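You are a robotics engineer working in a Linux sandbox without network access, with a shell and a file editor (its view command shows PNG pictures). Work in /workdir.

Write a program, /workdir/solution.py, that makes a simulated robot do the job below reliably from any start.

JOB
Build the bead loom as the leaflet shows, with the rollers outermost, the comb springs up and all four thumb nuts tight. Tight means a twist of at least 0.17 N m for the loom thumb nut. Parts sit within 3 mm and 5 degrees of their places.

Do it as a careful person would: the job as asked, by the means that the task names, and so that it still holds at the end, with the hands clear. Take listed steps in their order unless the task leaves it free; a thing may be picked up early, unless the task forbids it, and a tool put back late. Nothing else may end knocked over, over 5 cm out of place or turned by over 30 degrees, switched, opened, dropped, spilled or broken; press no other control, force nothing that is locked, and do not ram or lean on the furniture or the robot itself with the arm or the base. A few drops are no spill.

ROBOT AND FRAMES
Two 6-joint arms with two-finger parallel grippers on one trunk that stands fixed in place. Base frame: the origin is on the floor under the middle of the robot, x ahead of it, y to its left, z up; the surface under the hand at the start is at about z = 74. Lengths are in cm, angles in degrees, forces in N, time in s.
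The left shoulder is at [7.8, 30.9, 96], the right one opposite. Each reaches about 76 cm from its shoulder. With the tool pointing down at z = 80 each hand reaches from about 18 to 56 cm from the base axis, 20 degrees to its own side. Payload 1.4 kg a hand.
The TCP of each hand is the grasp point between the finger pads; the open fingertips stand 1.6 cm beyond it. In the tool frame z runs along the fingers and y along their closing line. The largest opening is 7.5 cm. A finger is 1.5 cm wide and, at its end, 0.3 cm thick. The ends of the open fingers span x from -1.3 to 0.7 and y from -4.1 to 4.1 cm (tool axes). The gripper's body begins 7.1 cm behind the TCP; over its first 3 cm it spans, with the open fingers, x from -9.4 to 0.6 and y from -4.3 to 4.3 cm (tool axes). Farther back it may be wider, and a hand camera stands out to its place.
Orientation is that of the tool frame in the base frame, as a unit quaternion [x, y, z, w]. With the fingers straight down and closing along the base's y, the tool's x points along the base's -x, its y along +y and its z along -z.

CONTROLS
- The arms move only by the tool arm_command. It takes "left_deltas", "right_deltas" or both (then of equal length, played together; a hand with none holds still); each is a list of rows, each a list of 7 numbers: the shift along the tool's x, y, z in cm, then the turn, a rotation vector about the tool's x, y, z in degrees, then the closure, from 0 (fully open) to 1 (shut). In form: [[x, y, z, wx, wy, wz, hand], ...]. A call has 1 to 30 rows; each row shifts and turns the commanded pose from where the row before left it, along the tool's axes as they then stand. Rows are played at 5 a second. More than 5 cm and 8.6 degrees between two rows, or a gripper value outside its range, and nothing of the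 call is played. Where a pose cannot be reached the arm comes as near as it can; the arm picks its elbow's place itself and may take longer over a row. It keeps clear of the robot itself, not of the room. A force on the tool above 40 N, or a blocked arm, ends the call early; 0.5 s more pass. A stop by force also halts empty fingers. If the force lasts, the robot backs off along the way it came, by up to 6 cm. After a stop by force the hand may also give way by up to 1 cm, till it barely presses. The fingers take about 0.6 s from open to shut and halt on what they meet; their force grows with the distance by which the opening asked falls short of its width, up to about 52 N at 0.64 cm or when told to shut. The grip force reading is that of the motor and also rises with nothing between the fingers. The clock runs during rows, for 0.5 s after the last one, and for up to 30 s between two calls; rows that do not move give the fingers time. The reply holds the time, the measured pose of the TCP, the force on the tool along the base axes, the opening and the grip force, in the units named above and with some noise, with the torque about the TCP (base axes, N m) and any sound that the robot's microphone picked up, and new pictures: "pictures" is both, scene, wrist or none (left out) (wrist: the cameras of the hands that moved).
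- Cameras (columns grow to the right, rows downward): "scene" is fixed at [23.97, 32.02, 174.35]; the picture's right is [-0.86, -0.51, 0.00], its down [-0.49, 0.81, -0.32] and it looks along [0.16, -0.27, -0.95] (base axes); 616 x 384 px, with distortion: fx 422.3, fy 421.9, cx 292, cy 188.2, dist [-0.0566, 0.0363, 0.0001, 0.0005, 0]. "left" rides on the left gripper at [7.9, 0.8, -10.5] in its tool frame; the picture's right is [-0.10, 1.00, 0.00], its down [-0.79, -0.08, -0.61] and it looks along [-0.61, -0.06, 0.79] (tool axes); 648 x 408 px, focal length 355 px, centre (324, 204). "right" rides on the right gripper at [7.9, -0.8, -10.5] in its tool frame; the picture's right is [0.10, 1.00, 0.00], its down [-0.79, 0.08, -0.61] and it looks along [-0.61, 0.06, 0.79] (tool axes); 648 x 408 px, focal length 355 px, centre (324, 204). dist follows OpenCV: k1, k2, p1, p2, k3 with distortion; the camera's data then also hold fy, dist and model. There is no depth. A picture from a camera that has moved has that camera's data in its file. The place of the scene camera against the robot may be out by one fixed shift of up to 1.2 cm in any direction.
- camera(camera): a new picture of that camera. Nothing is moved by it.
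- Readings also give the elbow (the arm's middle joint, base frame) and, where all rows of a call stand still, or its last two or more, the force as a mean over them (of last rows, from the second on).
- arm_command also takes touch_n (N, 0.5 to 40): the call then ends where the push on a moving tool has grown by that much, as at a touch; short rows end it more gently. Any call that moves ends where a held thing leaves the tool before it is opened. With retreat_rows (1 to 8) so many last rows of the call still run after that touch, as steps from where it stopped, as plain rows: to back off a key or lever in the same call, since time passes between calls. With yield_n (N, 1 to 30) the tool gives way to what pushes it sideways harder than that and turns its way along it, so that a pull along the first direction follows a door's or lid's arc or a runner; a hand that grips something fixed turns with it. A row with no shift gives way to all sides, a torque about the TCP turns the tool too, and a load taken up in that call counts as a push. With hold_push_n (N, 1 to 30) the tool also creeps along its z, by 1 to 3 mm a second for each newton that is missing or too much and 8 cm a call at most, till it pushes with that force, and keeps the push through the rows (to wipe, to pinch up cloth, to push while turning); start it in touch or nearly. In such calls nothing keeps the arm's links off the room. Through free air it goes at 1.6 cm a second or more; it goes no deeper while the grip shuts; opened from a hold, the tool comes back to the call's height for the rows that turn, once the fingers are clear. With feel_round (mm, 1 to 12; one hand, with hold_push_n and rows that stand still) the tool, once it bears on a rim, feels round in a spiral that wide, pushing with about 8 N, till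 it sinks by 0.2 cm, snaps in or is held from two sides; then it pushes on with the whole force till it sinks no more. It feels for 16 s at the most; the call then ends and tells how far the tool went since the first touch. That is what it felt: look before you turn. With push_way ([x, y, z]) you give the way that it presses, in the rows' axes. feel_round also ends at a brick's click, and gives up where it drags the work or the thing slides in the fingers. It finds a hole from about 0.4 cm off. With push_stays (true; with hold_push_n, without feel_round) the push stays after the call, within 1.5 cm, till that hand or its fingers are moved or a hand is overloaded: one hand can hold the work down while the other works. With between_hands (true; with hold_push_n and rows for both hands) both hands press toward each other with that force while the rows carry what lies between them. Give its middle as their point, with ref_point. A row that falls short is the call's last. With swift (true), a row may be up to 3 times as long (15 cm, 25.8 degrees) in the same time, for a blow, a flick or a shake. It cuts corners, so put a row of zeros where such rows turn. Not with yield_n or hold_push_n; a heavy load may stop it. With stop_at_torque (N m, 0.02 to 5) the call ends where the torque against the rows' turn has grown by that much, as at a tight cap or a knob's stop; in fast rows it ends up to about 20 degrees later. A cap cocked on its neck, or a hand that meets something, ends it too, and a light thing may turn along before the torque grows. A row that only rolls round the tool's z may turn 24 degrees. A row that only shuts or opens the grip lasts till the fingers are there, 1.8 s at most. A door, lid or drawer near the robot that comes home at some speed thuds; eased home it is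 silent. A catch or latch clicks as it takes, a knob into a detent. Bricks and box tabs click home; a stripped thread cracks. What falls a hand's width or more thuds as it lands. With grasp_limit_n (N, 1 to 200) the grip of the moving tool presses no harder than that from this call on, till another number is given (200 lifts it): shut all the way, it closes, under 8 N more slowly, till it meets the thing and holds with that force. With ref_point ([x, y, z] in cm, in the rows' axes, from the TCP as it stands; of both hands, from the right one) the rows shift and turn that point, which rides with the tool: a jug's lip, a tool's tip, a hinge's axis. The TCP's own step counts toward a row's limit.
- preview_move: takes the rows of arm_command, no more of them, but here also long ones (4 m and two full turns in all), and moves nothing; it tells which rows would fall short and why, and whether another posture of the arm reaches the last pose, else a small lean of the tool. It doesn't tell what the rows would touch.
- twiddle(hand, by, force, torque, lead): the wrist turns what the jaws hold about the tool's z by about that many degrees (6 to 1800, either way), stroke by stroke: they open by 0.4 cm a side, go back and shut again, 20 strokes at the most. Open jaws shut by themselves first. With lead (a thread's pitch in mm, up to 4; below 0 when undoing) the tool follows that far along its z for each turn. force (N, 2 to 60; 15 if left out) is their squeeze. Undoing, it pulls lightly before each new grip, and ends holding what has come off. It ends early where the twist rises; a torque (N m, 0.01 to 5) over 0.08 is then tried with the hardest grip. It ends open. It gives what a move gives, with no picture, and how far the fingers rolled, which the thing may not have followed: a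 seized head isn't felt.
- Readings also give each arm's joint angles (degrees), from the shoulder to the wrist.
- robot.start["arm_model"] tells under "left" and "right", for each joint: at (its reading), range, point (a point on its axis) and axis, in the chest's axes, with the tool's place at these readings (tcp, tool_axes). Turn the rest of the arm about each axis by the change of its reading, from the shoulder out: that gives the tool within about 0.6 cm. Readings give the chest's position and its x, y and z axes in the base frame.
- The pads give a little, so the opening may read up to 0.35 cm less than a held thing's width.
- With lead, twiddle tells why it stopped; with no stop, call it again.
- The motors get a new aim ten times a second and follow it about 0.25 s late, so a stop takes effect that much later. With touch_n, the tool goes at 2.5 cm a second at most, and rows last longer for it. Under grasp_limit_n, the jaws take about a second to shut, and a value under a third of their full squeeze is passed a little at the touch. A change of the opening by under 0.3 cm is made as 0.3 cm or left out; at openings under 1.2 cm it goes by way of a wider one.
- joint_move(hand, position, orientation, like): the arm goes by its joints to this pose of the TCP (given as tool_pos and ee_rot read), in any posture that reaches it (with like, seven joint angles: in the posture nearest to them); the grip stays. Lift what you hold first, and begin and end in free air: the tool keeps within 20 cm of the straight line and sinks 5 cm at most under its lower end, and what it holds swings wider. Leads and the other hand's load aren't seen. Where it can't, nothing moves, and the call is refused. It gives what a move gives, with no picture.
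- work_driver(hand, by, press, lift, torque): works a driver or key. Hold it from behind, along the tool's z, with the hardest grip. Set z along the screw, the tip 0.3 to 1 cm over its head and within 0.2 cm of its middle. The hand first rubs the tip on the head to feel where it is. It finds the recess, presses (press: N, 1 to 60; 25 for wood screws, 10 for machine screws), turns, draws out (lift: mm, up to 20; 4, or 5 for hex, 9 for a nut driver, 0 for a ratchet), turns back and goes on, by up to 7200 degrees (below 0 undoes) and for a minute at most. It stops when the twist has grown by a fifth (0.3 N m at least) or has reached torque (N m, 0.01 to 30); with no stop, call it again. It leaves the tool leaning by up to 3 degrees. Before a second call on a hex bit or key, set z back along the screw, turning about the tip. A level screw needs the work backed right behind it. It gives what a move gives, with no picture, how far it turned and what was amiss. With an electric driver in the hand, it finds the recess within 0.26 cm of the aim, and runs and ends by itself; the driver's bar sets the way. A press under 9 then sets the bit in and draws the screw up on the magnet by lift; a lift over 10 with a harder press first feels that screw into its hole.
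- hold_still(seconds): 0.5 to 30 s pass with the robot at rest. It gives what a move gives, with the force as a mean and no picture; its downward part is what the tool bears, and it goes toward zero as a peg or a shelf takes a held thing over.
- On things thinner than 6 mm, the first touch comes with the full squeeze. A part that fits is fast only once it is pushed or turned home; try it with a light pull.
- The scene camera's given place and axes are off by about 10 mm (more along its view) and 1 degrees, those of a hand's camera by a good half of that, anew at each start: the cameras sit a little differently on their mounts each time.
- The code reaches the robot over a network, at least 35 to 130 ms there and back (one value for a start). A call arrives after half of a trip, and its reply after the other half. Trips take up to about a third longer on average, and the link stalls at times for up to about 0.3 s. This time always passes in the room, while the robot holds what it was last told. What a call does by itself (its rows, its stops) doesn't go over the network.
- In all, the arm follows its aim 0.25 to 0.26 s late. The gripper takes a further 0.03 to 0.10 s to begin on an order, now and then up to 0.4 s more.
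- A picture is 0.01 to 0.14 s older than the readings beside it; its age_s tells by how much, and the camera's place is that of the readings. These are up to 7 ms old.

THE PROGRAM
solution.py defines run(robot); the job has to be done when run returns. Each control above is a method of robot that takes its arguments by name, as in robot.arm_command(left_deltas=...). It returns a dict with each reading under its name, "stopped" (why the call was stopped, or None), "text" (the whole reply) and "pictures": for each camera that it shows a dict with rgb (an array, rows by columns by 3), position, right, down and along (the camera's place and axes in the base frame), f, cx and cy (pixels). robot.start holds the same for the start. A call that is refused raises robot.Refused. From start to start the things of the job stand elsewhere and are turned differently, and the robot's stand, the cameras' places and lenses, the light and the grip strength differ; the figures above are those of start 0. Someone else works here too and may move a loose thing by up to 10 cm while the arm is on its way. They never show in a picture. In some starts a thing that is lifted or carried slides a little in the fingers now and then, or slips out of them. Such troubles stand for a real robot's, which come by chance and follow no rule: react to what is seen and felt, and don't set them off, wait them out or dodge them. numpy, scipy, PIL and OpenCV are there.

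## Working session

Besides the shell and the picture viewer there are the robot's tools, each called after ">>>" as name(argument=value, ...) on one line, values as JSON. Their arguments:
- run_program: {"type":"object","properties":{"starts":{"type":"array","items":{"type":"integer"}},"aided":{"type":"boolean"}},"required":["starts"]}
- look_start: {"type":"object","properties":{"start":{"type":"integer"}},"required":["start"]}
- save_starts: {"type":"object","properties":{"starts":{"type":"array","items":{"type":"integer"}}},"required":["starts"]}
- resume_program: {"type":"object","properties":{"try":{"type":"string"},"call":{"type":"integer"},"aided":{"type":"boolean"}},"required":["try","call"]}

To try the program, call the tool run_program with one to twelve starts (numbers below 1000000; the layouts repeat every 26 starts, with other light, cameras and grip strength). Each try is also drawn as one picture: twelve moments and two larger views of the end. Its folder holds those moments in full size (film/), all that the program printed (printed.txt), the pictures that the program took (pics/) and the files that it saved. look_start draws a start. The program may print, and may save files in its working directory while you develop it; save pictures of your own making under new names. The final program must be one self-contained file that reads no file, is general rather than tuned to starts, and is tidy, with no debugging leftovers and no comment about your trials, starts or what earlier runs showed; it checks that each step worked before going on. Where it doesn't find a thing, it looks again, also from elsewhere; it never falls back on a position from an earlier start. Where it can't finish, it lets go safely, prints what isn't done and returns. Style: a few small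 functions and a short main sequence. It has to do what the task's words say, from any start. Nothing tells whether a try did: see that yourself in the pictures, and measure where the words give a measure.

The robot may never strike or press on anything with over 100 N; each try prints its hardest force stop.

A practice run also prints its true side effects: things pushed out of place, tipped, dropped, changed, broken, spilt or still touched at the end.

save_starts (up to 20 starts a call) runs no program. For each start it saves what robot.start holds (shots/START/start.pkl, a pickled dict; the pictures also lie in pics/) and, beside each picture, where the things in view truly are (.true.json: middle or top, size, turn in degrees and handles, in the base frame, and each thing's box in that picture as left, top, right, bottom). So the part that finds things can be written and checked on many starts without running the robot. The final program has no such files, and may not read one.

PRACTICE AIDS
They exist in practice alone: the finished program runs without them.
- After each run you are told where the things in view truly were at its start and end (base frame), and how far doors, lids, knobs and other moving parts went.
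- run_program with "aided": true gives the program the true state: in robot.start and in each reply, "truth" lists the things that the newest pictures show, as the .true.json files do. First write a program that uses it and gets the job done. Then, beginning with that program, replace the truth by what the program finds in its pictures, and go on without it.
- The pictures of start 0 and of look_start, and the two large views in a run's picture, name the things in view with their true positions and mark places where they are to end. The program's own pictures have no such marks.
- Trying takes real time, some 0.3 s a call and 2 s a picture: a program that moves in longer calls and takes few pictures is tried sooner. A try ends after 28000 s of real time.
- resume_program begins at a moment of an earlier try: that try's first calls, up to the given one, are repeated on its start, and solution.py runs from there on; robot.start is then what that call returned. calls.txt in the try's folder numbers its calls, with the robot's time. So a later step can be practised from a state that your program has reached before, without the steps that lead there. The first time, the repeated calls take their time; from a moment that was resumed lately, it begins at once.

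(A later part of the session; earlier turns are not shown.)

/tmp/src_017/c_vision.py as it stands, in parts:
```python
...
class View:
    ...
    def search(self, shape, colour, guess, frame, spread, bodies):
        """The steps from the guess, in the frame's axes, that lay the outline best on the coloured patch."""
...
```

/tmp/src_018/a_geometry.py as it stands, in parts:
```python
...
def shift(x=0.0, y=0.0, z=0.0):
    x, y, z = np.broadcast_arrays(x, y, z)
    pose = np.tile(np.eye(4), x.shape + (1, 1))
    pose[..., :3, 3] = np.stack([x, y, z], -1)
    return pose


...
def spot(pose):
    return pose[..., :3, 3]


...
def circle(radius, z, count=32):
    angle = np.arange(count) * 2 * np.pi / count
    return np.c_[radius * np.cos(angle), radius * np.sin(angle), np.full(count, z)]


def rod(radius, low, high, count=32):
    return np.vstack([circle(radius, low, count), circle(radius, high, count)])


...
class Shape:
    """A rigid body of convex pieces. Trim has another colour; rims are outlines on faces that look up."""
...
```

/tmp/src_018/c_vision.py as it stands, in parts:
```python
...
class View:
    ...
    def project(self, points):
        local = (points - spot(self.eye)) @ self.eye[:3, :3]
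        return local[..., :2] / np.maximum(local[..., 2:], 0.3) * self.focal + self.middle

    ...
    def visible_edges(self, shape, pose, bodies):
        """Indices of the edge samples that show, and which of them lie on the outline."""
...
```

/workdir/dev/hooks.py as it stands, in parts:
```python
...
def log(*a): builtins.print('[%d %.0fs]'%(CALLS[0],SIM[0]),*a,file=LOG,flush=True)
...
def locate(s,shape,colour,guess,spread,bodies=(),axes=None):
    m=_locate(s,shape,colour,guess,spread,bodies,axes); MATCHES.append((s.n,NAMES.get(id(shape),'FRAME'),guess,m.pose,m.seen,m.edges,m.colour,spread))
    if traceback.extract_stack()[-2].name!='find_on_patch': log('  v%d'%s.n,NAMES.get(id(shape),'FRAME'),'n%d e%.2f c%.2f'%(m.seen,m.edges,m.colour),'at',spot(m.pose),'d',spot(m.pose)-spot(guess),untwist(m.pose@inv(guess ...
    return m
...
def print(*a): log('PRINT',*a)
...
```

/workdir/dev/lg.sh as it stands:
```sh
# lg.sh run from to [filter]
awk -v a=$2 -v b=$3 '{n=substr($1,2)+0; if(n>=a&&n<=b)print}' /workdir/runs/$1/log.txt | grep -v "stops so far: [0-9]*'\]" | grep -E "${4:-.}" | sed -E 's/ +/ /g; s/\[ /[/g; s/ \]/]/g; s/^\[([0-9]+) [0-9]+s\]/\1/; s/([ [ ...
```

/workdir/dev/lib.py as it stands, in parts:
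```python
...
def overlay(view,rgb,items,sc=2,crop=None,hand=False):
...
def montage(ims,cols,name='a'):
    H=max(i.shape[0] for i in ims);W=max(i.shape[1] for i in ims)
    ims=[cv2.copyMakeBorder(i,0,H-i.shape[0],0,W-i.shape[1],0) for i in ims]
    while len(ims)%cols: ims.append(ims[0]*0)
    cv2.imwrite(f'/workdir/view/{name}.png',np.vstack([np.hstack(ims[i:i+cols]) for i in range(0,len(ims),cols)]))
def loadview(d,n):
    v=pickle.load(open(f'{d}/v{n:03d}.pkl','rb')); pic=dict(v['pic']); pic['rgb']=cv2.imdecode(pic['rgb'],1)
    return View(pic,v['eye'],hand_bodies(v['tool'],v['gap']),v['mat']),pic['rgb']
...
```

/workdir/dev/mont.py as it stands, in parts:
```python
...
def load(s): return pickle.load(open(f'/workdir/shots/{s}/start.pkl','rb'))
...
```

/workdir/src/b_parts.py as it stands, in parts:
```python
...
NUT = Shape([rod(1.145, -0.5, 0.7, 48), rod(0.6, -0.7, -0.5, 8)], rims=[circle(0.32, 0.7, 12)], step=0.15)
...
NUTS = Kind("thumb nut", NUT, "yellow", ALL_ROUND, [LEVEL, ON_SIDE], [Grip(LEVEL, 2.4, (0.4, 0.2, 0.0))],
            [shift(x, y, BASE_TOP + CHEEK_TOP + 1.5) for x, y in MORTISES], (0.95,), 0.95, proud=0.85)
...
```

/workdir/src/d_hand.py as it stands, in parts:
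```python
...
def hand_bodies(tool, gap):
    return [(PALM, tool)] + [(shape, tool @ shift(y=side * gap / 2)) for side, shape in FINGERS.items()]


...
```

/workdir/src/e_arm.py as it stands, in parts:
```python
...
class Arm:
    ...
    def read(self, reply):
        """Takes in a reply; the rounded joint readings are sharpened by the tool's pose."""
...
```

```bash
cd /workdir; for s in 0 2; do echo == $s; grep -E "PRINT|TEXT|SCREW|NUT |nutmiss|caught|fast|stroke|plan |CHECKPOINT|END|LOWER" runs/019_start$s/log.txt | grep -v "  v[0-9]" | awk '/thumb nut/{f=1} f' | cut -c1-230 | head -60; done
```

```text
== 0
[197 410s]   plan thumb nut right seat 0 cost 3.1 w 2.4 pick [ 37.28 -38.04  75.99] [ 0.08  0.37 -0.92] put z [ 0.04  0.38 -0.92]
[211 435s] CHECKPOINT taken real 607 cpu 37
[213 442s]   nutmiss [-0.35  0.46  2.02] perp 1.85 tilt [0.97 0.32] truth [51.4, -5.6, 85.6]
[215 446s]   nutmiss [-0.08  0.28  0.94] perp 0.91 tilt [ 1.22 -0.13] truth [51.6, -6.0, 84.6]
[225 456s]   nutmiss [-0.03  0.01  0.82] perp 0.65 tilt [ 0.31 -0.26] truth [51.6, -6.3, 84.5]
[228 459s]   nutmiss [0.06 0.1  0.8 ] perp 0.70 tilt [ 0.49 -0.41] truth [51.7, -6.2, 84.5]
[228 459s] LOWER off [0.06 0.1  1.35] [ 0.49 -0.41  0.  ]
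[234 466s]   nutmiss [-0.2  -0.   -0.67] perp 0.61 tilt [-0.    0.65] truth [51.5, -6.3, 83.0]
[235 471s]   SCREW stop False of 70 went [  0.04   0.19  -0.05   0.46   0.06 -69.93] T [ 0.06 -0.06  0.01] F [-3.6 -1.8  1.1] gap 2.27 grip 52.0 lag [ 0.29  2.49 -0.96  2.4  -1.14 -0.63]
[236 472s]   nutmiss [-0.12  0.2  -0.62] perp 0.60 tilt [ 1.14 -0.07] truth [50.9, -5.4, 83.0]
[240 477s]   fast False
[242 484s]   caught False
[244 486s]   nutmiss [-0.2  -0.04  0.74] perp 0.58 tilt [0.13 0.24] truth [51.5, -6.3, 84.5]
[254 496s]   nutmiss [-0.03  0.22  0.82] perp 0.79 tilt [ 0.81 -0.1 ] truth [51.7, -6.1, 84.5]
[259 501s]   nutmiss [0.05 0.23 0.86] perp 0.82 tilt [ 0.72 -0.33] truth [51.7, -6.1, 84.6]
[261 503s]   nutmiss [0.1  0.16 0.84] perp 0.77 tilt [ 0.51 -0.45] truth [51.8, -6.2, 84.6]
[261 503s] LOWER off [0.1  0.16 1.39] [ 0.51 -0.45  0.  ]
[266 510s]   nutmiss [-0.23 -0.01 -0.68] perp 0.63 tilt [-0.07  0.72] truth [51.5, -6.3, 83.0]
[267 515s]   SCREW stop False of 70 went [  0.04   0.12  -0.04   0.39   0.12 -69.93] T [ 0.05 -0.05  0.02] F [-4.  -1.5  1.3] gap 2.27 grip 51.9 lag [ 0.36  2.51 -0.98  2.32 -1.19 -0.68]
[269 517s]   nutmiss [-0.16  0.21 -0.65] perp 0.65 tilt [1.11 0.02] truth [50.8, -5.4, 83.0]
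[272 520s]   fast False
[274 528s]   caught False
[276 530s]   nutmiss [-0.24  0.12  0.67] perp 0.64 tilt [0.11 0.55] truth [51.5, -6.2, 84.4]
[283 537s]   nutmiss [ 0.05 -0.14  0.84] perp 0.58 tilt [-0.62 -0.3 ] truth [51.7, -6.4, 84.6]
[292 546s]   nutmiss [ 0.33 -0.09  1.  ] perp 0.81 tilt [-0.67 -0.85] truth [52.0, -6.4, 84.7]
[297 551s]   nutmiss [-0.1   0.01  0.74] perp 0.59 tilt [-0.57  0.79] truth [51.6, -6.3, 84.5]
[301 555s]   nutmiss [ 0.09 -0.02  0.89] perp 0.69 tilt [-0.6   0.32] truth [51.8, -6.3, 84.6]
[301 555s] LOWER off [ 0.09 -0.02  1.44] [-0.6   0.32 -0.  ]
[308 564s]   nutmiss [-0.61 -0.4  -0.99] perp 1.22 tilt [-1.26  1.57] truth [51.1, -6.6, 82.7]
[309 568s]   SCREW stop False of 70 went [  0.15  -0.1   -0.04   0.1    0.1  -70.16] T [ 0.02 -0.07  0.05] F [-3.6 -1.9  3.1] gap 2.27 grip 51.7 lag [ 0.59  2.24 -0.47  1.71 -1.14 -0.71]
[311 570s]   nutmiss [-0.41 -0.49 -0.97] perp 1.16 tilt [1.34 1.61] truth [50.5, -6.1, 82.7]
[314 573s]   fast False
[316 581s]   caught False
[318 583s]   nutmiss [-0.45 -0.44  0.73] perp 0.49 tilt [-1.16  0.74] truth [51.2, -6.7, 84.5]
[328 593s]   nutmiss [0.12 0.21 0.84] perp 0.81 tilt [ 0.51 -0.45] truth [51.8, -6.1, 84.6]
[335 600s]   nutmiss [0.08 0.11 0.95] perp 0.82 tilt [ 0.29 -0.38] truth [51.8, -6.2, 84.7]
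[340 605s]   nutmiss [0.09 0.   0.6 ] perp 0.49 tilt [-0.12 -0.18] truth [51.8, -6.3, 84.3]
[340 605s] LOWER off [0.09 0.   1.15] [-0.12 -0.18 -0.  ]
[347 613s]   nutmiss [-0.12 -0.19 -0.68] perp 0.68 tilt [-0.38  0.36] truth [51.6, -6.5, 83.1]
[348 618s]   SCREW stop False of 70 went [  0.01   0.18  -0.06   0.43   0.2  -69.71] T [ 0.05 -0.03  0.06] F [-3.6 -2.2  2.6] gap 2.27 grip 51.2 lag [ 0.33  2.49 -0.97  2.31 -1.33 -0.85]
[349 620s]   nutmiss [-0.1   0.01 -0.64] perp 0.58 tilt [0.84 0.27] truth [50.9, -5.6, 83.0]
[352 623s]   fast False
[354 630s]   caught False
[356 633s]   nutmiss [-0.15 -0.15  0.67] perp 0.45 tilt [-0.17  0.21] truth [51.5, -6.5, 84.4]
[362 639s]   nutmiss [0.15 0.16 0.72] perp 0.68 tilt [ 0.63 -0.43] truth [51.8, -6.2, 84.4]
[364 641s]   nutmiss [0.11 0.21 0.72] perp 0.71 tilt [ 0.75 -0.25] truth [51.8, -6.1, 84.4]
[364 641s] LOWER off [0.11 0.21 1.27] [ 0.75 -0.25  0.  ]
[370 648s]   nutmiss [-0.35 -0.04 -0.7 ] perp 0.71 tilt [0.09 0.92] truth [51.4, -6.3, 83.0]
[371 653s]   SCREW stop False of 70 went [  0.18   0.14  -0.03   0.55  -0.03 -69.82] T [ 0.04 -0.05  0.03] F [-2.4 -1.7  2.4] gap 2.27 grip 52.1 lag [ 0.41  2.39 -0.79  2.45 -1.21 -0.86]
[372 654s]   nutmiss [-0.15  0.15 -0.65] perp 0.63 tilt [ 1.5  -0.11] truth [50.8, -5.4, 83.0]
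[376 658s]   fast False
[378 666s]   caught False
[380 668s]   nutmiss [-0.19 -0.06  0.88] perp 0.68 tilt [0.15 0.36] truth [51.5, -6.3, 84.6]
[380 668s] END real 1028 cpu 43
== 2
[214 396s]   plan thumb nut left seat 3 cost 0.4 w 2.4 pick [ 24.78 -17.28  75.89] [-0.  0. -1.] put z [ 0.  0. -1.]
[223 415s] TEXT arm_command None ["left hand out of reach, approached as far as the arm can: row 1 (row 1: the arm would meet the robot's body; short by 1.6 cm and 3.0 degrees)"]
[224 416s] TEXT arm_command None ["left hand out of reach, approached as far as the arm can: row 2 (row 2: the arm would meet the robot's body; short by 0.4 cm and 0.0 degrees)"]
[232 425s] CHECKPOINT taken real 642 cpu 44
[234 431s]   nutmiss [-0.18  0.15  2.19] perp 1.11 tilt [0.24 0.68] truth [35.5, 12.5, 85.6]
[236 434s]   nutmiss [0.09 0.03 1.14] perp 0.63 tilt [-0.12 -0.12] truth [35.7, 12.4, 84.6]
[239 437s]   nutmiss [ 0.12 -0.03  0.81] perp 0.45 tilt [-0.05  0.14] truth [35.8, 12.3, 84.3]
[239 437s] LOWER off [ 0.12 -0.03  1.36] [-0.05  0.14 -0.  ]
[244 443s]   nutmiss [ 0.07  0.17 -0.18] perp 0.06 tilt [ 0.19 -0.02] truth [35.7, 12.5, 83.3]
[245 448s]   SCREW stop False of 70 went [  0.06  -0.12  -0.04  -0.18  -0.18 -69.36] T [0.05 0.01 0.08] F [-1.6  0.4  1.7] gap 2.28 grip 54.8 lag [-0.49  1.63 -0.75  0.46  0.42 -1.33]
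[247 450s]   nutmiss [ 0.2   0.03 -0.18] perp 0.08 tilt [-0.24 -0.35] truth [35.7, 12.5, 83.3]
[250 453s]   fast True
[252 456s]   caught True
[257 465s] CHECKPOINT put real 706 cpu 45
[257 465s]   stroke left lean 4 19 [[-27.33  26.36 104.25  44.83  -0.31  28.  ]
[261 472s]   NUT [ 0.03 -0.01  0.56  0.02  0.52] truth {'centre': [35.7, 12.5, 83.3], 'yaw': 177.0, 'tilt': 0, 'foot_top_z': [82.6, 84.0]}
[263 476s]   NUT [ 0.04 -0.01  0.57 -0.03  0.8 ] truth {'centre': [35.7, 12.5, 83.3], 'yaw': 177.0, 'tilt': 0, 'foot_top_z': [82.6, 84.0]}
[268 490s]   SCREW stop False of 135 went [  -0.11   -0.17   -0.09   -0.82   -0.24 -134.83] T [-0.03 -0.02  0.07] F [ 0.9 -1.3  2. ] gap 2.35 grip 11.4 lag [ 0.35 -1.22  1.37  0.83 -0.84 -0.87]
[272 498s]   NUT [ 0.04 -0.01  0.55  0.08  0.89] truth {'centre': [35.7, 12.5, 83.2], 'yaw': 43.0, 'tilt': 0, 'foot_top_z': [82.5, 83.9]}
[275 509s]   SCREW stop False of 135 went [  -0.05    0.09   -0.03   -0.19    0.25 -134.68] T [-0.09 -0.03  0.05] F [ 1.6 -0.9  1.3] gap 2.28 grip 12.8 lag [ 0.26 -1.06  1.2   0.74  0.51 -0.95]
[280 517s]   NUT [0.05 0.   0.52 0.01 0.98] truth {'centre': [35.7, 12.5, 83.2], 'yaw': -91.0, 'tilt': 0, 'foot_top_z': [82.5, 83.9]}
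[284 528s]   SCREW stop False of 135 went [  -0.05   -0.15   -0.01   -0.62   -0.36 -134.4 ] T [-0.04 -0.05  0.08] F [ 2.1 -0.7  1.9] gap 2.35 grip 12.5 lag [ 0.31 -1.1   1.39  0.91 -0.94 -1.26]
[288 536s]   NUT [ 0.05 -0.    0.44  0.13  0.95] truth {'centre': [35.7, 12.5, 83.2], 'yaw': 135.0, 'tilt': 0, 'foot_top_z': [82.5, 83.9]}
[291 547s]   SCREW stop False of 135 went [  -0.06   -0.03   -0.02   -0.38   -0.12 -134.83] T [-0.08  0.03  0.05] F [ 1.3 -0.9  1.3] gap 2.31 grip 9.4 lag [ 0.29 -1.    1.18  0.88  0.78 -0.81]
[296 556s]   NUT [ 0.05 -0.    0.42  0.01  0.89] truth {'centre': [35.7, 12.5, 83.1], 'yaw': 0.0, 'tilt': 0, 'foot_top_z': [82.4, 83.8]}
[299 565s]   SCREW stop False of 135 went [   0.01   -0.09   -0.03   -0.29   -0.45 -134.69] T [-0.03 -0.01  0.03] F [ 1.3 -1.9  1.1] gap 2.35 grip 12.3 lag [ 0.26 -0.98  1.11  1.19  0.86 -0.93]
[303 573s]   NUT [ 0.05 -0.01  0.39  0.06  0.91] truth {'centre': [35.7, 12.5, 83.1], 'yaw': -134.0, 'tilt': 0, 'foot_top_z': [82.4, 83.8]}
[306 584s]   SCREW stop False of 135 went [   0.01   -0.09   -0.     -0.27   -0.04 -134.84] T [-0.09  0.01  0.08] F [ 1.6 -1.2  2.2] gap 2.28 grip 14.0 lag [ 0.36 -1.16  1.43  0.77  0.67 -0.88]
[311 593s]   NUT [ 0.06 -0.    0.34  0.03  0.8 ] truth {'centre': [35.7, 12.5, 83.0], 'yaw': 91.0, 'tilt': 0, 'foot_top_z': [82.3, 83.7]}
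[314 603s]   SCREW stop False of 135 went [  -0.07    0.04   -0.04   -0.38    0.14 -134.43] T [-0.08 -0.01  0.02] F [ 1.6 -2.   1.2] gap 2.35 grip 12.3 lag [ 0.26 -1.12  1.27  0.75  0.67 -1.19]
[318 611s]   NUT [ 0.07 -0.01  0.28  0.07  0.8 ] truth {'centre': [35.7, 12.5, 83.0], 'yaw': -42.0, 'tilt': 0, 'foot_top_z': [82.3, 83.7]}
[322 622s]   SCREW stop False of 135 went [  -0.08   -0.09   -0.03   -0.47   -0.31 -134.55] T [-0.06  0.    0.05] F [ 1.3 -1.   1.4] gap 2.28 grip 8.8 lag [ 0.33 -0.99  1.15  1.02  0.92 -1.13]
[327 631s]   NUT [ 0.08 -0.    0.25  0.1   0.76] truth {'centre': [35.7, 12.5, 83.0], 'yaw': -177.0, 'tilt': 0, 'foot_top_z': [82.3, 83.7]}
[330 642s]   SCREW stop False of 135 went [  -0.01    0.03   -0.04   -0.19   -0.07 -134.95] T [-0.05 -0.01  0.06] F [ 0.9 -1.2  1.5] gap 2.35 grip 11.4 lag [ 0.24 -0.99  1.09  0.99  0.63 -0.65]
[334 650s]   NUT [ 0.08 -0.01  0.2   0.36  0.81] truth {'centre': [35.7, 12.5, 82.9], 'yaw': 49.0, 'tilt': 0, 'foot_top_z': [82.2, 83.6]}
[338 662s]   SCREW stop False of 135 went [  -0.05   -0.13   -0.03   -0.65   -0.42 -135.03] T [-0.07  0.    0.04] F [ 0.4 -2.   0.8] gap 2.31 grip 8.1 lag [ 0.25 -1.04  1.22  0.93  1.11 -0.58]
[343 670s]   NUT [ 0.09 -0.01  0.16  0.4   0.71] truth {'centre': [35.7, 12.5, 82.9], 'yaw': -87.0, 'tilt': 0, 'foot_top_z': [82.2, 83.6]}
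[347 682s]   SCREW stop False of 135 went [   0.     -0.01   -0.02   -0.29   -0.02 -134.5 ] T [-0.1   0.01  0.  ] F [ 1.6 -2.1  0.7] gap 2.35 grip 11.5 lag [ 0.26 -1.13  1.34  0.83  0.66 -1.12]
[351 690s]   NUT [ 0.1  -0.01  0.11  0.27  0.58] truth {'centre': [35.7, 12.5, 82.9], 'yaw': 139.0, 'tilt': 0, 'foot_top_z': [82.2, 83.6]}
[354 702s]   SCREW stop False of 135 went [  -0.06   -0.05   -0.08   -0.47   -0.2  -134.68] T [-0.09 -0.03  0.04] F [ 0.9 -1.1  1.2] gap 2.31 grip 8.8 lag [ 0.27 -1.07  1.14  1.03  0.89 -0.94]
[359 710s]   NUT [ 0.11 -0.02  0.05  0.26  0.65] truth {'centre': [35.7, 12.5, 82.8], 'yaw': 3.0, 'tilt': 0, 'foot_top_z': [82.1, 83.5]}
[363 721s]   SCREW stop False of 135 went [  -0.03   -0.05   -0.03   -0.27   -0.08 -134.63] T [-0.08  0.01  0.04] F [ 0.5 -1.3  2.9] gap 2.31 grip 13.7 lag [ 0.33 -1.09  1.24  0.91  0.69 -1.07]
[367 729s]   NUT [ 0.11 -0.02  0.01  0.29  0.78] truth {'centre': [35.7, 12.5, 82.8], 'yaw': -130.0, 'tilt': 0, 'foot_top_z': [82.1, 83.5]}
[372 742s]   SCREW stop False of 135 went [  -0.15    0.     -0.01   -0.77   -0.2  -134.69] T [-0.03 -0.03  0.04] F [ 1.8 -2.   1.5] gap 2.28 grip 13.3 lag [ 0.18 -0.91  1.1   0.78 -0.92 -0.84]
[377 751s]   NUT [ 0.12 -0.01 -0.04  0.25  0.72] truth {'centre': [35.7, 12.5, 82.8], 'yaw': 94.0, 'tilt': 0, 'foot_top_z': [82.1, 83.5]}
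[380 755s] END real 1152 cpu 49
```

```bash
cd /workdir; for s in 4 19; do echo == $s; grep -E "PRINT|TEXT|SCREW|NUT |nutmiss|caught|fast|stroke|plan |CHECKPOINT|END|LOWER" runs/019_start$s/log.txt | grep -v "  v[0-9]" | awk '/thumb nut/{f=1} f' | cut -c1-170 | head -24; done; W=170 bash dev/lg.sh 019_start0 196 216; cat dev/sv.py; cat /tmp/dry_out.txt | grep -c FAILED
```

```text
== 4
[183 372s]   plan thumb nut left seat 1 cost 3.3 w 2.4 pick [ 35.28 -17.57  76.17] [ 0.22 -0.31 -0.92] put z [ 0.36  0.13 -0.92]
[198 399s] CHECKPOINT taken real 572 cpu 42
[200 406s]   nutmiss [-0.08  0.02  2.2 ] perp 1.58 tilt [-0.12  0.16] truth [63.0, -20.5, 74.7]
[202 409s]   nutmiss [ 0.06 -0.02  1.21] perp 0.96 tilt [-0.1   0.07] truth [63.0, -20.5, 74.7]
[208 416s]   nutmiss [0.11 0.08 0.76] perp 0.67 tilt [0.26 0.25] truth [63.0, -20.5, 74.7]
[212 420s]   nutmiss [ 0.09 -0.04  0.75] perp 0.63 tilt [-0.07  0.36] truth [63.0, -20.5, 74.7]
[212 420s] LOWER off [ 0.09 -0.04  1.3 ] [-0.07  0.36  0.  ]
[217 427s]   nutmiss [ 0.85  0.26 -0.41] perp 0.19 tilt [ 0.39 -1.08] truth [63.0, -20.5, 74.7]
[218 434s]   SCREW stop False of 70 went [ -0.31  -0.84  -0.09  -0.81  -0.2  -70.41] T [ 0.04 -0.03  0.06] F [-4.1 -1.2  0.9] gap 2.23 grip 52.3 lag [ 1.07  2.43 -1.04  2
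[219 435s]   nutmiss [ 0.57 -0.7  -0.39] perp 0.21 tilt [-1.63 -0.58] truth [63.0, -20.5, 74.7]
[222 438s]   fast True
[224 441s]   caught True
[236 470s] CHECKPOINT put real 687 cpu 45
[236 470s]   stroke left lean 16 19 [[-16.91  59.18  46.75  67.06  14.73  67.52]
[239 476s]   NUT [ 0.    0.02  0.6  -0.01  0.29] truth {'centre': [63.0, -20.5, 74.7], 'yaw': 156.0, 'tilt': 0, 'foot_top_z': [74.0, 75.4]}
[241 479s]   NUT [ 0.02  0.01  0.59 -0.11  0.51] truth {'centre': [63.0, -20.5, 74.7], 'yaw': 156.0, 'tilt': 0, 'foot_top_z': [74.0, 75.4]}
[245 490s]   SCREW stop False of 135 went [  -0.05   -0.15   -0.16   -0.25    0.   -134.99] T [ 0.03 -0.06  0.04] F [-5.8  0.5  1.6] gap 2.34 grip 11.1 lag [ 0.48  2.14 -
[250 500s]   NUT [ 0.02  0.02  0.56 -0.06  0.7 ] truth {'centre': [63.0, -20.5, 74.7], 'yaw': 156.0, 'tilt': 0, 'foot_top_z': [74.0, 75.4]}
[255 512s]   SCREW stop False of 135 went [   0.13   -0.2    -0.14    0.16    0.07 -134.85] T [ 0.05 -0.02  0.04] F [-2.3  0.5  1.9] gap 2.32 grip 9.1 lag [ 0.57  1.83  0
[259 520s]   NUT [ 0.02  0.02  0.52 -0.23  0.72] truth {'centre': [63.0, -20.5, 74.7], 'yaw': 156.0, 'tilt': 0, 'foot_top_z': [74.0, 75.4]}
[266 534s]   SCREW stop False of 135 went [   0.08   -0.24   -0.19    0.13   -0.17 -135.23] T [ 0.07 -0.05  0.07] F [-4.4  0.3  1.2] gap 2.33 grip 11.1 lag [ 0.57  2.08 -
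[271 544s]   NUT [ 0.03  0.02  0.47 -0.29  0.74] truth {'centre': [63.0, -20.5, 74.7], 'yaw': 156.0, 'tilt': 0, 'foot_top_z': [74.0, 75.4]}
[275 556s]   SCREW stop False of 135 went [  -0.09   -0.33   -0.13   -0.17   -0.31 -135.16] T [0.04 0.01 0.03] F [-4.3  0.2  1.9] gap 2.32 grip 9.7 lag [ 0.63  2.41 -1.03
[279 564s]   NUT [ 0.03  0.02  0.42 -0.17  0.73] truth {'centre': [63.0, -20.5, 74.7], 'yaw': 156.0, 'tilt': 0, 'foot_top_z': [74.0, 75.4]}
== 19
[170 346s]   plan thumb nut right seat 2 cost 0.6 w 2.4 pick [ 51.08 -32.    76.08] [-0.03 -0.13 -0.99] put z [-0.03  0.13 -0.99]
[187 380s] CHECKPOINT taken real 537 cpu 39
[190 392s]   nutmiss [ 0.27 -0.05  2.09] perp 1.13 tilt [-0.15  0.05] truth [43.2, 1.1, 85.8]
[192 395s]   nutmiss [ 0.08 -0.19  0.56] perp 0.19 tilt [-0.08 -0.02] truth [43.0, 1.0, 84.3]
[197 401s]   nutmiss [0.03 0.06 0.78] perp 0.52 tilt [0.74 0.15] truth [42.9, 1.2, 84.5]
[197 401s] LOWER off [0.03 0.06 1.33] [ 0.74  0.15 -0.  ]
[204 409s]   nutmiss [-0.01 -0.01 -0.28] perp 0.18 tilt [0.39 0.26] truth [42.9, 1.2, 83.4]
[205 413s]   SCREW stop False of 70 went [  0.2    0.07   0.03   0.49  -0.31 -69.53] T [ 0.02 -0.02  0.07] F [2.9 2.6 2.4] gap 2.27 grip 50.5 lag [-0.45 -1.03  1.18  1.25
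[206 414s]   nutmiss [ 0.06  0.08 -0.29] perp 0.12 tilt [ 0.63 -0.81] truth [42.4, 1.5, 83.4]
[209 418s]   fast False
[211 425s]   caught False
[213 428s]   nutmiss [-0.   -0.28  0.44] perp 0.09 tilt [-0.1   0.76] truth [42.9, 0.9, 84.1]
[218 433s]   nutmiss [-0.05  0.18  0.73] perp 0.59 tilt [0.45 0.13] truth [42.9, 1.4, 84.4]
[221 436s]   nutmiss [0.   0.28 0.78] perp 0.69 tilt [0.69 0.12] truth [42.9, 1.5, 84.5]
[224 439s]   nutmiss [0.03 0.22 0.8 ] perp 0.65 tilt [0.53 0.  ] truth [42.9, 1.4, 84.5]
[224 439s] LOWER off [0.03 0.22 1.35] [ 0.53  0.   -0.  ]
[230 446s]   nutmiss [-0.03  0.13 -0.29] perp 0.08 tilt [0.26 0.11] truth [42.9, 1.3, 83.4]
[231 451s]   SCREW stop False of 70 went [ -0.01  -0.12   0.02   0.13  -0.27 -69.41] T [ 0.09 -0.06  0.07] F [1.  1.4 0.5] gap 2.27 grip 49.9 lag [-0.48 -0.62  0.36  1.29
[233 452s]   nutmiss [-0.14  0.09 -0.27] perp 0.27 tilt [ 0.25 -0.62] truth [42.2, 1.5, 83.4]
[236 456s]   fast True
[238 459s]   caught True
[240 461s] TEXT arm_command None ['heard: thud']
[253 497s] PRINT thumb nut: the thumb nut is not in its place
[253 497s] CHECKPOINT trouble real 729 cpu 43
197 v52 FRAME n276 e0.99 c0.99 at [47.43 8.2 73.95] d [.01 -.21 -.05] [-.12 .05 -.14]
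197 v52 CAP n73 e0.78 c0.99 at [52.77 -3.99 81.14] d [.02 -.03 .02] [.11 -.15 -.08]
197 CHECKPOINT put real 572 cpu 34
197 PLAN_NEXT
197 plan thumb nut right seat 0 cost 3.1 w 2.4 pick [37.28 -38.04 75.99] [.08 .37 -.92] put z [.04 .38 -.92]
197 TAKE
200 v53 NUT n76 e0.79 c0.99 at [37.41 -37.45 74.69] d [.02 .07 -.01] [-.05 -.02 .13]
200 v53 NUT n76 e0.75 c1.00 at [37.47 -37.19 74.47] d [.08 .32 -.23] [.66 -.45 -.02]
202 v54 NUT n76 e0.71 c1.00 at [37.38 -37.57 74.66] d [-.03 -.12 -.03] [-.04 .01 .07]
202 v54 NUT n76 e0.74 c1.00 at [37.39 -37.51 74.62] d [-.02 -.06 -.07] [-.05 -.05 .17]
204 settle in 2 miss [-.17 -.5 .31 .12 .05 -.13]
206 settle in 1 miss [.22 .55 -.24 .06 .03 -.01]
211 v55 NUT n46 e0.63 c1.00 at [37.41 -37.57 77.2] d [.01 .04 .05] [-.04 -.02 -.]
211 v55 NUT n46 e0.63 c1.00 at [37.41 -37.57 77.2] d [.01 .04 .05] [-.29 . -.]
211 v55 NUT n48 e0.83 c1.00 at [37.57 -36.76 76.76] d [.17 .85 -.39] [1.57 -.47 .01]
211 taken F [-.2 .2 -.3] gap 2.27 lag [.03 -.44 -.19 -.53 .64 .41]
211 CHECKPOINT taken real 607 cpu 37
211 PUT
213 v56 NUT n46 e0.67 c0.98 at [52.33 -4.04 85.55] d [. -. -.] [-.01 -. .]
213 v56 NUT n46 e0.67 c0.98 at [52.34 -4.01 85.53] d [. .02 -.02] [-.06 -.01 .]
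213 v56 NUT n46 e0.65 c0.98 at [52.34 -4. 85.53] d [.01 .04 -.02] [-.54 . .01]
213 v56 NUT n48 e0.85 c0.98 at [52.39 -3.37 85.19] d [.06 .67 -.36] [1.08 -.4 -.01]
213 v56 FRAME n217 e0.98 c1.00 at [47.43 8.35 73.98] d [-. .16 -.02] [.07 -.09 .06]
213 nutmiss [-.35 .46 2.02] perp 1.85 tilt [.97 .32] truth [51.4, -5.6, 85.6]
215 v57 NUT n48 e0.79 c0.98 at [52.76 -3.76 84.24] d [-. . .] [-. -.01 -.]
215 v57 NUT n48 e0.83 c0.98 at [52.76 -3.74 84.22] d [. .03 -.01] [-. -.02 -.]
215 v57 NUT n48 e0.83 c0.98 at [52.76 -3.71 84.2] d [.01 .06 -.03] [.09 -.05 -.]
215 v57 NUT n49 e0.96 c0.98 at [52.78 -3.53 84.1] d [.02 .24 -.14] [1.15 -.25 -.01]
215 v57 FRAME n239 e0.98 c1.00 at [47.55 8.37 73.96] d [.12 .02 -.04] [.04 -.08 -.03]
215 nutmiss [-.08 .28 .94] perp .91 tilt [1.22 -.13] truth [51.6, -6.0, 84.6]
# sv.py run sc cols crop|- n[p][h]...
exec(open('/workdir/dev/lib.py').read())
d=glob.glob('/workdir/runs/'+sys.argv[1]+'*')[0]; sc=int(sys.argv[2]); crop=None if sys.argv[4]=='-' else list(map(int,sys.argv[4].split(',')))
montage([shown(d,int(a.strip('ph')),sc,crop,'p' in a,'h' in a) for a in sys.argv[5:]],int(sys.argv[3]))
0
```

```bash
cd /workdir; grep -n "def shown" -A14 dev/lib.py | cut -c1-220; python3 dev/sv.py 019_start0 4 3 264,150,384,270 55p 55 57p 57 54p 54
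```

```text
26:def shown(d,n,sc=2,crop=None,plain=False,hand=False):
27-    view,rgb=loadview(d,n); M=pickle.load(open(d+'/matches.pkl','rb'))
28-    items=[(globals().get(m[1],BASE),m[3]) for m in M if m[0]==n]
29-    return overlay(view,rgb,[] if plain else items[-4:],sc,crop,hand)
```

View /workdir/view/a.png

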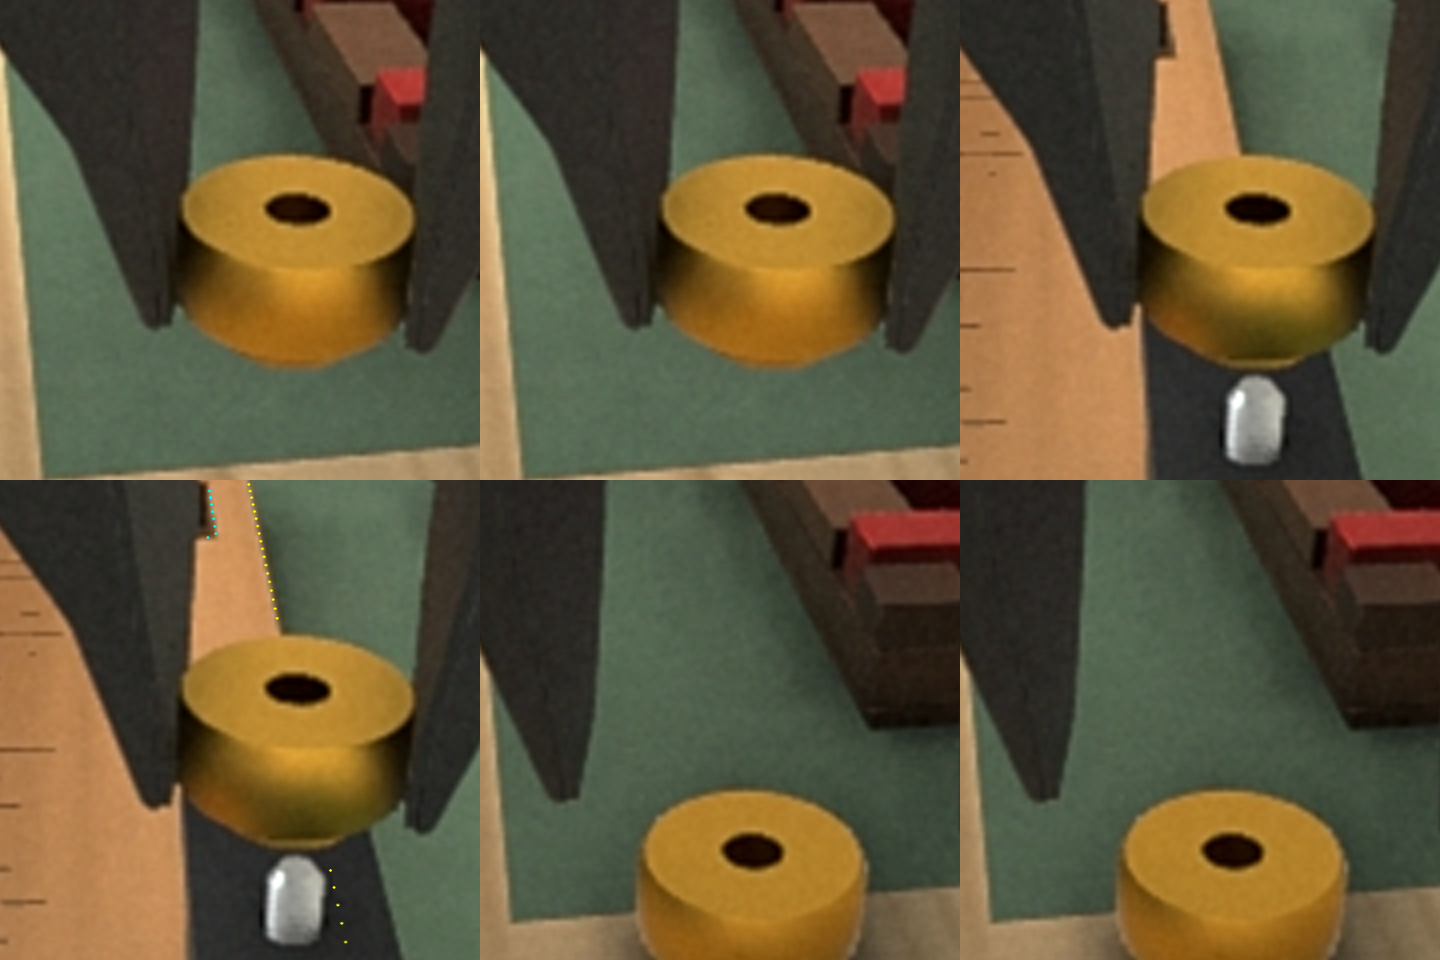

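```bash
cd /workdir; sed -n 1,25p dev/lib.py | cut -c1-240; python3 - <<'E'
exec(open('/workdir/dev/lib.py').read())
d='/workdir/runs/019_start0'; M=pickle.load(open(d+'/matches.pkl','rb'))
print(len(NUT.edges),NUT.on_rim.sum())
for n in (54,55,56,57):
    view,rgb=loadview(d,n); tool=view.hand[0][1]
    for m in M:
        if m[0]==n and m[1]=='NUT': print(n,'in tool',spot(inv(tool)@m[2]),spot(inv(tool)@m[3]),'depth %.2f'%spot(inv(view.eye)@m[3])[2],len(view.visible_edges(NUT,m[3],[])[0]))
E
```

```text
import glob,pickle,sys,os,json,time
for _f in sorted(glob.glob('/workdir/src/*.py')): exec(compile(open(_f).read(),_f,'exec'))
np.set_printoptions(precision=2,suppress=True,linewidth=200)
def campose(pic):
    T=np.eye(4); T[:3]=np.c_[pic['right'],pic['down'],pic['along'],pic['position']]; return T
def overlay(view,rgb,items,sc=2,crop=None,hand=False):
    im=cv2.resize(rgb[:,:,::-1].copy(),None,fx=sc,fy=sc,interpolation=cv2.INTER_CUBIC)
    def dots(px,col):
        for u,v in px:
            if abs(u)<3000 and abs(v)<3000: cv2.circle(im,(int(((u+.5)*sc-.5)*16),int(((v+.5)*sc-.5)*16)),12,col,-1,cv2.LINE_AA,4)
    for i,(sh,T) in enumerate(items):
        idx,o=view.visible_edges(sh,T,[b for j,b in enumerate(items) if j!=i]); px=view.project(carry(T,sh.edges[idx,:3])); dots(px[o],(0,255,255)); dots(px[~o],(255,255,0))
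    if hand:
        for sh,T in view.hand: dots(view.project(carry(T,sh.edges[:,:3])),(255,0,255))
    im=im[::-1,::-1].copy()
    if crop is not None: im=im[crop[1]*sc:crop[3]*sc,crop[0]*sc:crop[2]*sc]
    return im
def montage(ims,cols,name='a'):
    H=max(i.shape[0] for i in ims);W=max(i.shape[1] for i in ims)
    ims=[cv2.copyMakeBorder(i,0,H-i.shape[0],0,W-i.shape[1],0) for i in ims]
    while len(ims)%cols: ims.append(ims[0]*0)
    cv2.imwrite(f'/workdir/view/{name}.png',np.vstack([np.hstack(ims[i:i+cols]) for i in range(0,len(ims),cols)]))
def loadview(d,n):
    v=pickle.load(open(f'{d}/v{n:03d}.pkl','rb')); pic=dict(v['pic']); pic['rgb']=cv2.imdecode(pic['rgb'],1)
    return View(pic,v['eye'],hand_bodies(v['tool'],v['gap']),v['mat']),pic['rgb']
524 12
54 in tool [0.49 0.13 3.33] [0.61 0.13 3.31] depth 15.19 96
54 in tool [0.49 0.13 3.33] [0.57 0.14 3.37] depth 15.27 96
55 in tool [-0.04  0.    1.47] [-0.1  -0.    1.44] depth 14.14 63
55 in tool [-0.04  0.    1.47] [-0.1  -0.    1.44] depth 14.14 63
55 in tool [-0.04  0.    1.47] [-0.7   0.02  2.16] depth 15.08 65
56 in tool [-0.1  -0.    1.44] [-0.1  -0.    1.45] depth 14.14 63
56 in tool [-0.1  -0.    1.44] [-0.11 -0.    1.47] depth 14.17 63
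56 in tool [-0.1  -0.    1.44] [-0.12 -0.    1.48] depth 14.19 63
56 in tool [-0.1  -0.    1.44] [-0.58  0.01  2.04] depth 14.91 65
57 in tool [-0.58  0.01  2.04] [-0.59  0.01  2.04] depth 14.91 65
57 in tool [-0.58  0.01  2.04] [-0.61  0.01  2.06] depth 14.94 65
57 in tool [-0.58  0.01  2.04] [-0.63  0.01  2.09] depth 14.98 65
57 in tool [-0.58  0.01  2.04] [-0.76  0.01  2.25] depth 15.18 65
```

```bash
cd /workdir; cat > dev/nutov.py <<'E'
exec(open('/workdir/dev/lib.py').read())
N2=Shape([rod(1.145,-0.3,0.7,48),rod(0.65,-0.7,-0.3,24)],rims=[circle(0.32,0.7,12)],step=.15)
ims=[]
for run,n in [('019_start0',54),('019_start0',57),('019_start4',60),('019_start2',70)]:
    d='/workdir/runs/'+run; M=[m for m in pickle.load(open(d+'/matches.pkl','rb')) if m[1]=='NUT' and m[0]>=n]; m=M[0]; n=m[0]
    view,rgb=loadview(d,n); g=m[2]
    if run=='019_start0' and n==57: g=view.hand[0][1]@shift(.48,0,-.6)@inv(view.hand[0][1])@g
    for sh in (NUT,N2):
        r=view.locate(sh,'yellow',g,(.6,.6,.6,2,2,2)); print(run,n,'e%.2f cl%.2f depth %.2f from %.2f'%(r.edges,r.closeness,spot(inv(view.eye)@r.pose)[2],spot(inv(view.eye)@g)[2]))
    u,v=(view.size-1-view.project(spot(r.pose)[None])[0]).astype(int)
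    crop=[u-40,v-40,u+40,v+40]; ims+= [overlay(view,rgb,[],5,crop),overlay(view,rgb,[(N2,r.pose)],5,crop)]
montage(ims,4)
E
python3 dev/nutov.py
```

```text
019_start0 54 e0.74 cl0.69 depth 15.31 from 15.28
019_start0 54 e0.92 cl0.80 depth 15.18 from 15.28
019_start0 57 e0.72 cl0.64 depth 14.39 from 14.14
019_start0 57 e0.90 cl0.75 depth 14.34 from 14.14
019_start4 62 e0.68 cl0.55 depth 24.40 from 24.36
019_start4 62 e0.88 cl0.71 depth 24.15 from 24.36
019_start2 70 e0.71 cl0.66 depth 24.37 from 24.26
019_start2 70 e0.97 cl0.81 depth 24.16 from 24.26
```

View /workdir/view/a.png

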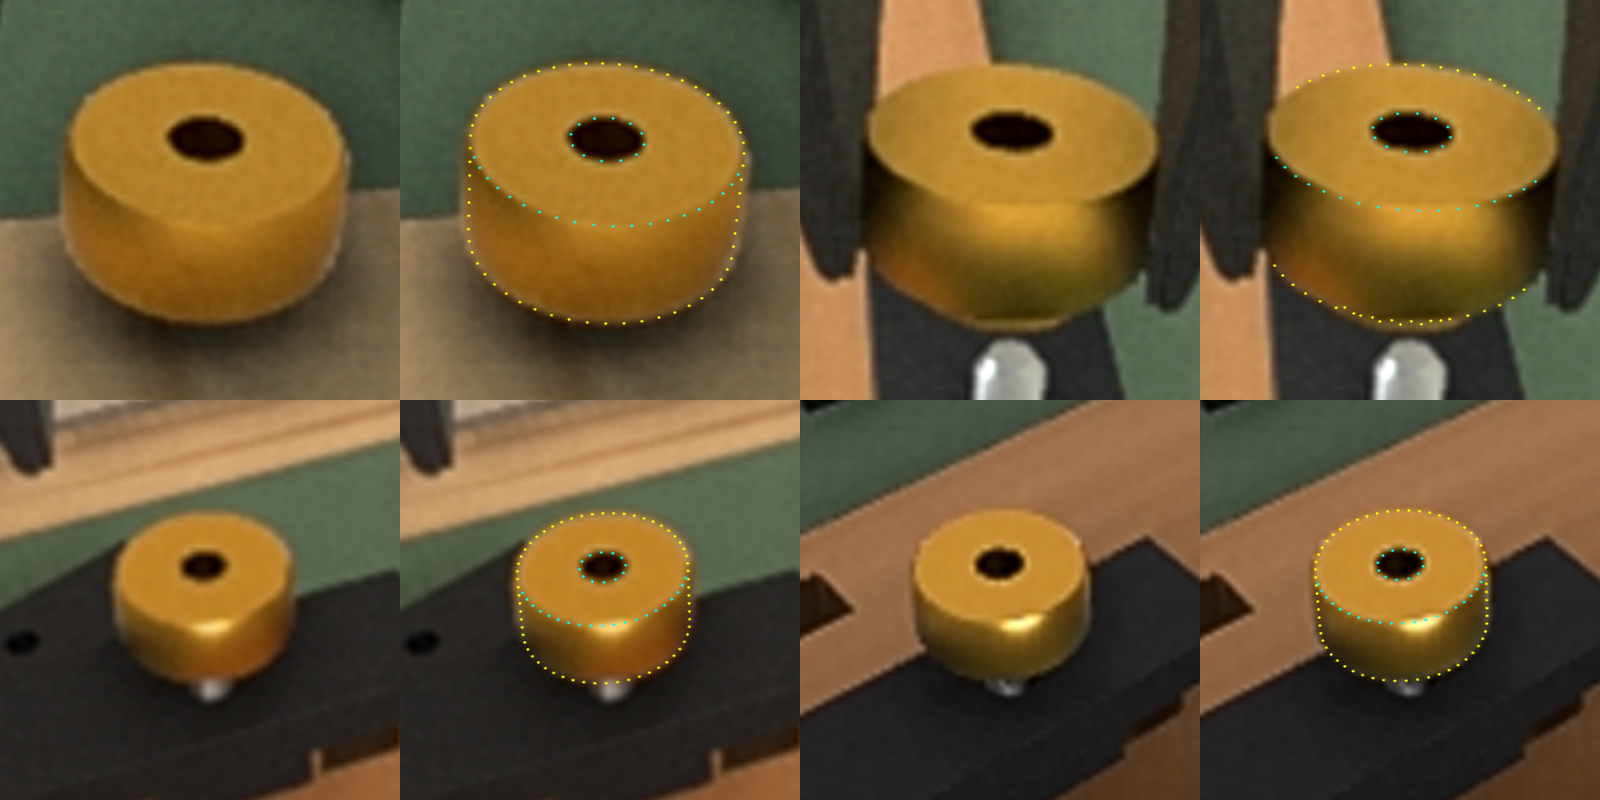

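```bash
cd /workdir; cat > dev/nutfit.py <<'E'
exec(open('/workdir/dev/lib.py').read())
import re,ast
CHK={'0':(51.8,-5.42),'2':(35.7,12.5),'19':(42.8,1.65)}
DATA=[]
for s,c in CHK.items():
    d='/workdir/runs/019_start'+s; L=open(d+'/log.txt').read().split('\n'); M=pickle.load(open(d+'/matches.pkl','rb')); seat={'0':0,'2':3,'19':2}[s]; k=0
    for i,l in enumerate(L):
        if 'nutmiss' in l and 'None' not in l:
            k+=1
            if k>12 or k%2: continue
            n=int(re.search(r' v(\d+) FRAME',L[i-1]).group(1)); t=np.array(ast.literal_eval(l.split('truth')[1].strip()))
            F=[m for m in M if m[0]==n and m[1]=='FRAME'][-1][3]; N=[m for m in M if m[0]==n and m[1]=='NUT'][0][2]
            true=F@NUTS.seats[seat]@shift(t[0]-c[0],t[1]-c[1],t[2]-82.68); N=N.copy(); N[:3,3]=spot(true)
            DATA.append((s,n,loadview(d,n)[0],N))
def nut(rt,c,zb,rb,rh,r=1.2):
    return Shape([np.vstack([circle(rt,.7,48),rod(r,zb+c,.7-c,48),circle(rb,zb,48)]) if c else rod(rt,zb,.7,48),rod(rh,-.7,zb,24)],rims=[circle(.32,.7,12)],step=.12)
def test(sh,wide,show=False):
    out=[]
    for s,n,view,N in DATA:
        tool=view.hand[0][1]; view.hand=hand_bodies(tool,2.28+wide)
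        r=view.locate(sh,'yellow',N,(.5,.1,.5,2,2,2),axes=tool); out.append((norm(spot(r.pose)-spot(view.eye))-norm(spot(N)-spot(view.eye)),r.edges,r.closeness,r.seen,int(s)))
    out=np.array(out); return 'depth err '+' '.join('%+.2f±%.2f'%(out[out[:,4]==s,0].mean(),out[out[:,4]==s,0].std()) for s in (0,2,19))+' e %.2f cl %.2f n %d'%tuple(out[:,1:4].mean(0))
if __name__=='__main__':
  for p in [(1.145,0,-.3,0,.65),(1.145,0,-.27,0,.75),(1.13,0,-.27,0,.8),(1.13,.08,-.3,1.13,.75),(1.12,.08,-.3,1.12,.8),(1.12,.08,-.35,1.12,.75)]:
    for w in (0,.3,.45): print(p,w,test(nut(*p),w))
E
python3 dev/nutfit.py; cat /tmp/dry_out.txt | grep -c FAILED
```

```text
(1.145, 0, -0.3, 0, 0.65) 0 depth err +0.13±0.10 +0.04±0.01 +0.12±0.04 e 0.93 cl 0.74 n 48
(1.145, 0, -0.3, 0, 0.65) 0.3 depth err +0.10±0.08 -0.06±0.02 +0.12±0.04 e 0.89 cl 0.72 n 78
(1.145, 0, -0.3, 0, 0.65) 0.45 depth err +0.11±0.08 -0.06±0.02 +0.11±0.04 e 0.89 cl 0.72 n 78
(1.145, 0, -0.27, 0, 0.75) 0 depth err +0.10±0.06 -0.02±0.00 +0.06±0.05 e 0.91 cl 0.72 n 54
(1.145, 0, -0.27, 0, 0.75) 0.3 depth err +0.08±0.06 -0.10±0.02 +0.08±0.04 e 0.89 cl 0.70 n 83
(1.145, 0, -0.27, 0, 0.75) 0.45 depth err +0.08±0.06 -0.10±0.02 +0.07±0.03 e 0.88 cl 0.70 n 83
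(1.13, 0, -0.27, 0, 0.8) 0 depth err +0.11±0.04 -0.10±0.01 -0.06±0.06 e 0.85 cl 0.70 n 57
(1.13, 0, -0.27, 0, 0.8) 0.3 depth err +0.00±0.07 -0.21±0.02 -0.06±0.04 e 0.82 cl 0.68 n 86
(1.13, 0, -0.27, 0, 0.8) 0.45 depth err +0.00±0.07 -0.21±0.02 -0.06±0.04 e 0.82 cl 0.68 n 86
(1.13, 0.08, -0.3, 1.13, 0.75) 0 depth err +0.10±0.07 +0.06±0.01 +0.12±0.07 e 0.95 cl 0.80 n 52
(1.13, 0.08, -0.3, 1.13, 0.75) 0.3 depth err +0.11±0.07 +0.06±0.00 +0.14±0.07 e 0.93 cl 0.79 n 66
(1.13, 0.08, -0.3, 1.13, 0.75) 0.45 depth err +0.16±0.07 +0.07±0.00 +0.19±0.06 e 0.84 cl 0.73 n 83
(1.12, 0.08, -0.3, 1.12, 0.8) 0 depth err +0.11±0.07 +0.05±0.02 +0.11±0.08 e 0.92 cl 0.72 n 53
(1.12, 0.08, -0.3, 1.12, 0.8) 0.3 depth err +0.11±0.07 +0.06±0.00 +0.13±0.08 e 0.89 cl 0.69 n 68
(1.12, 0.08, -0.3, 1.12, 0.8) 0.45 depth err +0.19±0.06 +0.07±0.00 +0.17±0.07 e 0.84 cl 0.66 n 84
(1.12, 0.08, -0.35, 1.12, 0.75) 0 depth err +0.14±0.06 +0.12±0.02 +0.20±0.07 e 0.95 cl 0.76 n 51
(1.12, 0.08, -0.35, 1.12, 0.75) 0.3 depth err +0.15±0.07 +0.12±0.00 +0.22±0.07 e 0.92 cl 0.71 n 66
(1.12, 0.08, -0.35, 1.12, 0.75) 0.45 depth err +0.22±0.08 +0.13±0.00 +0.25±0.07 e 0.88 cl 0.68 n 82
0
```

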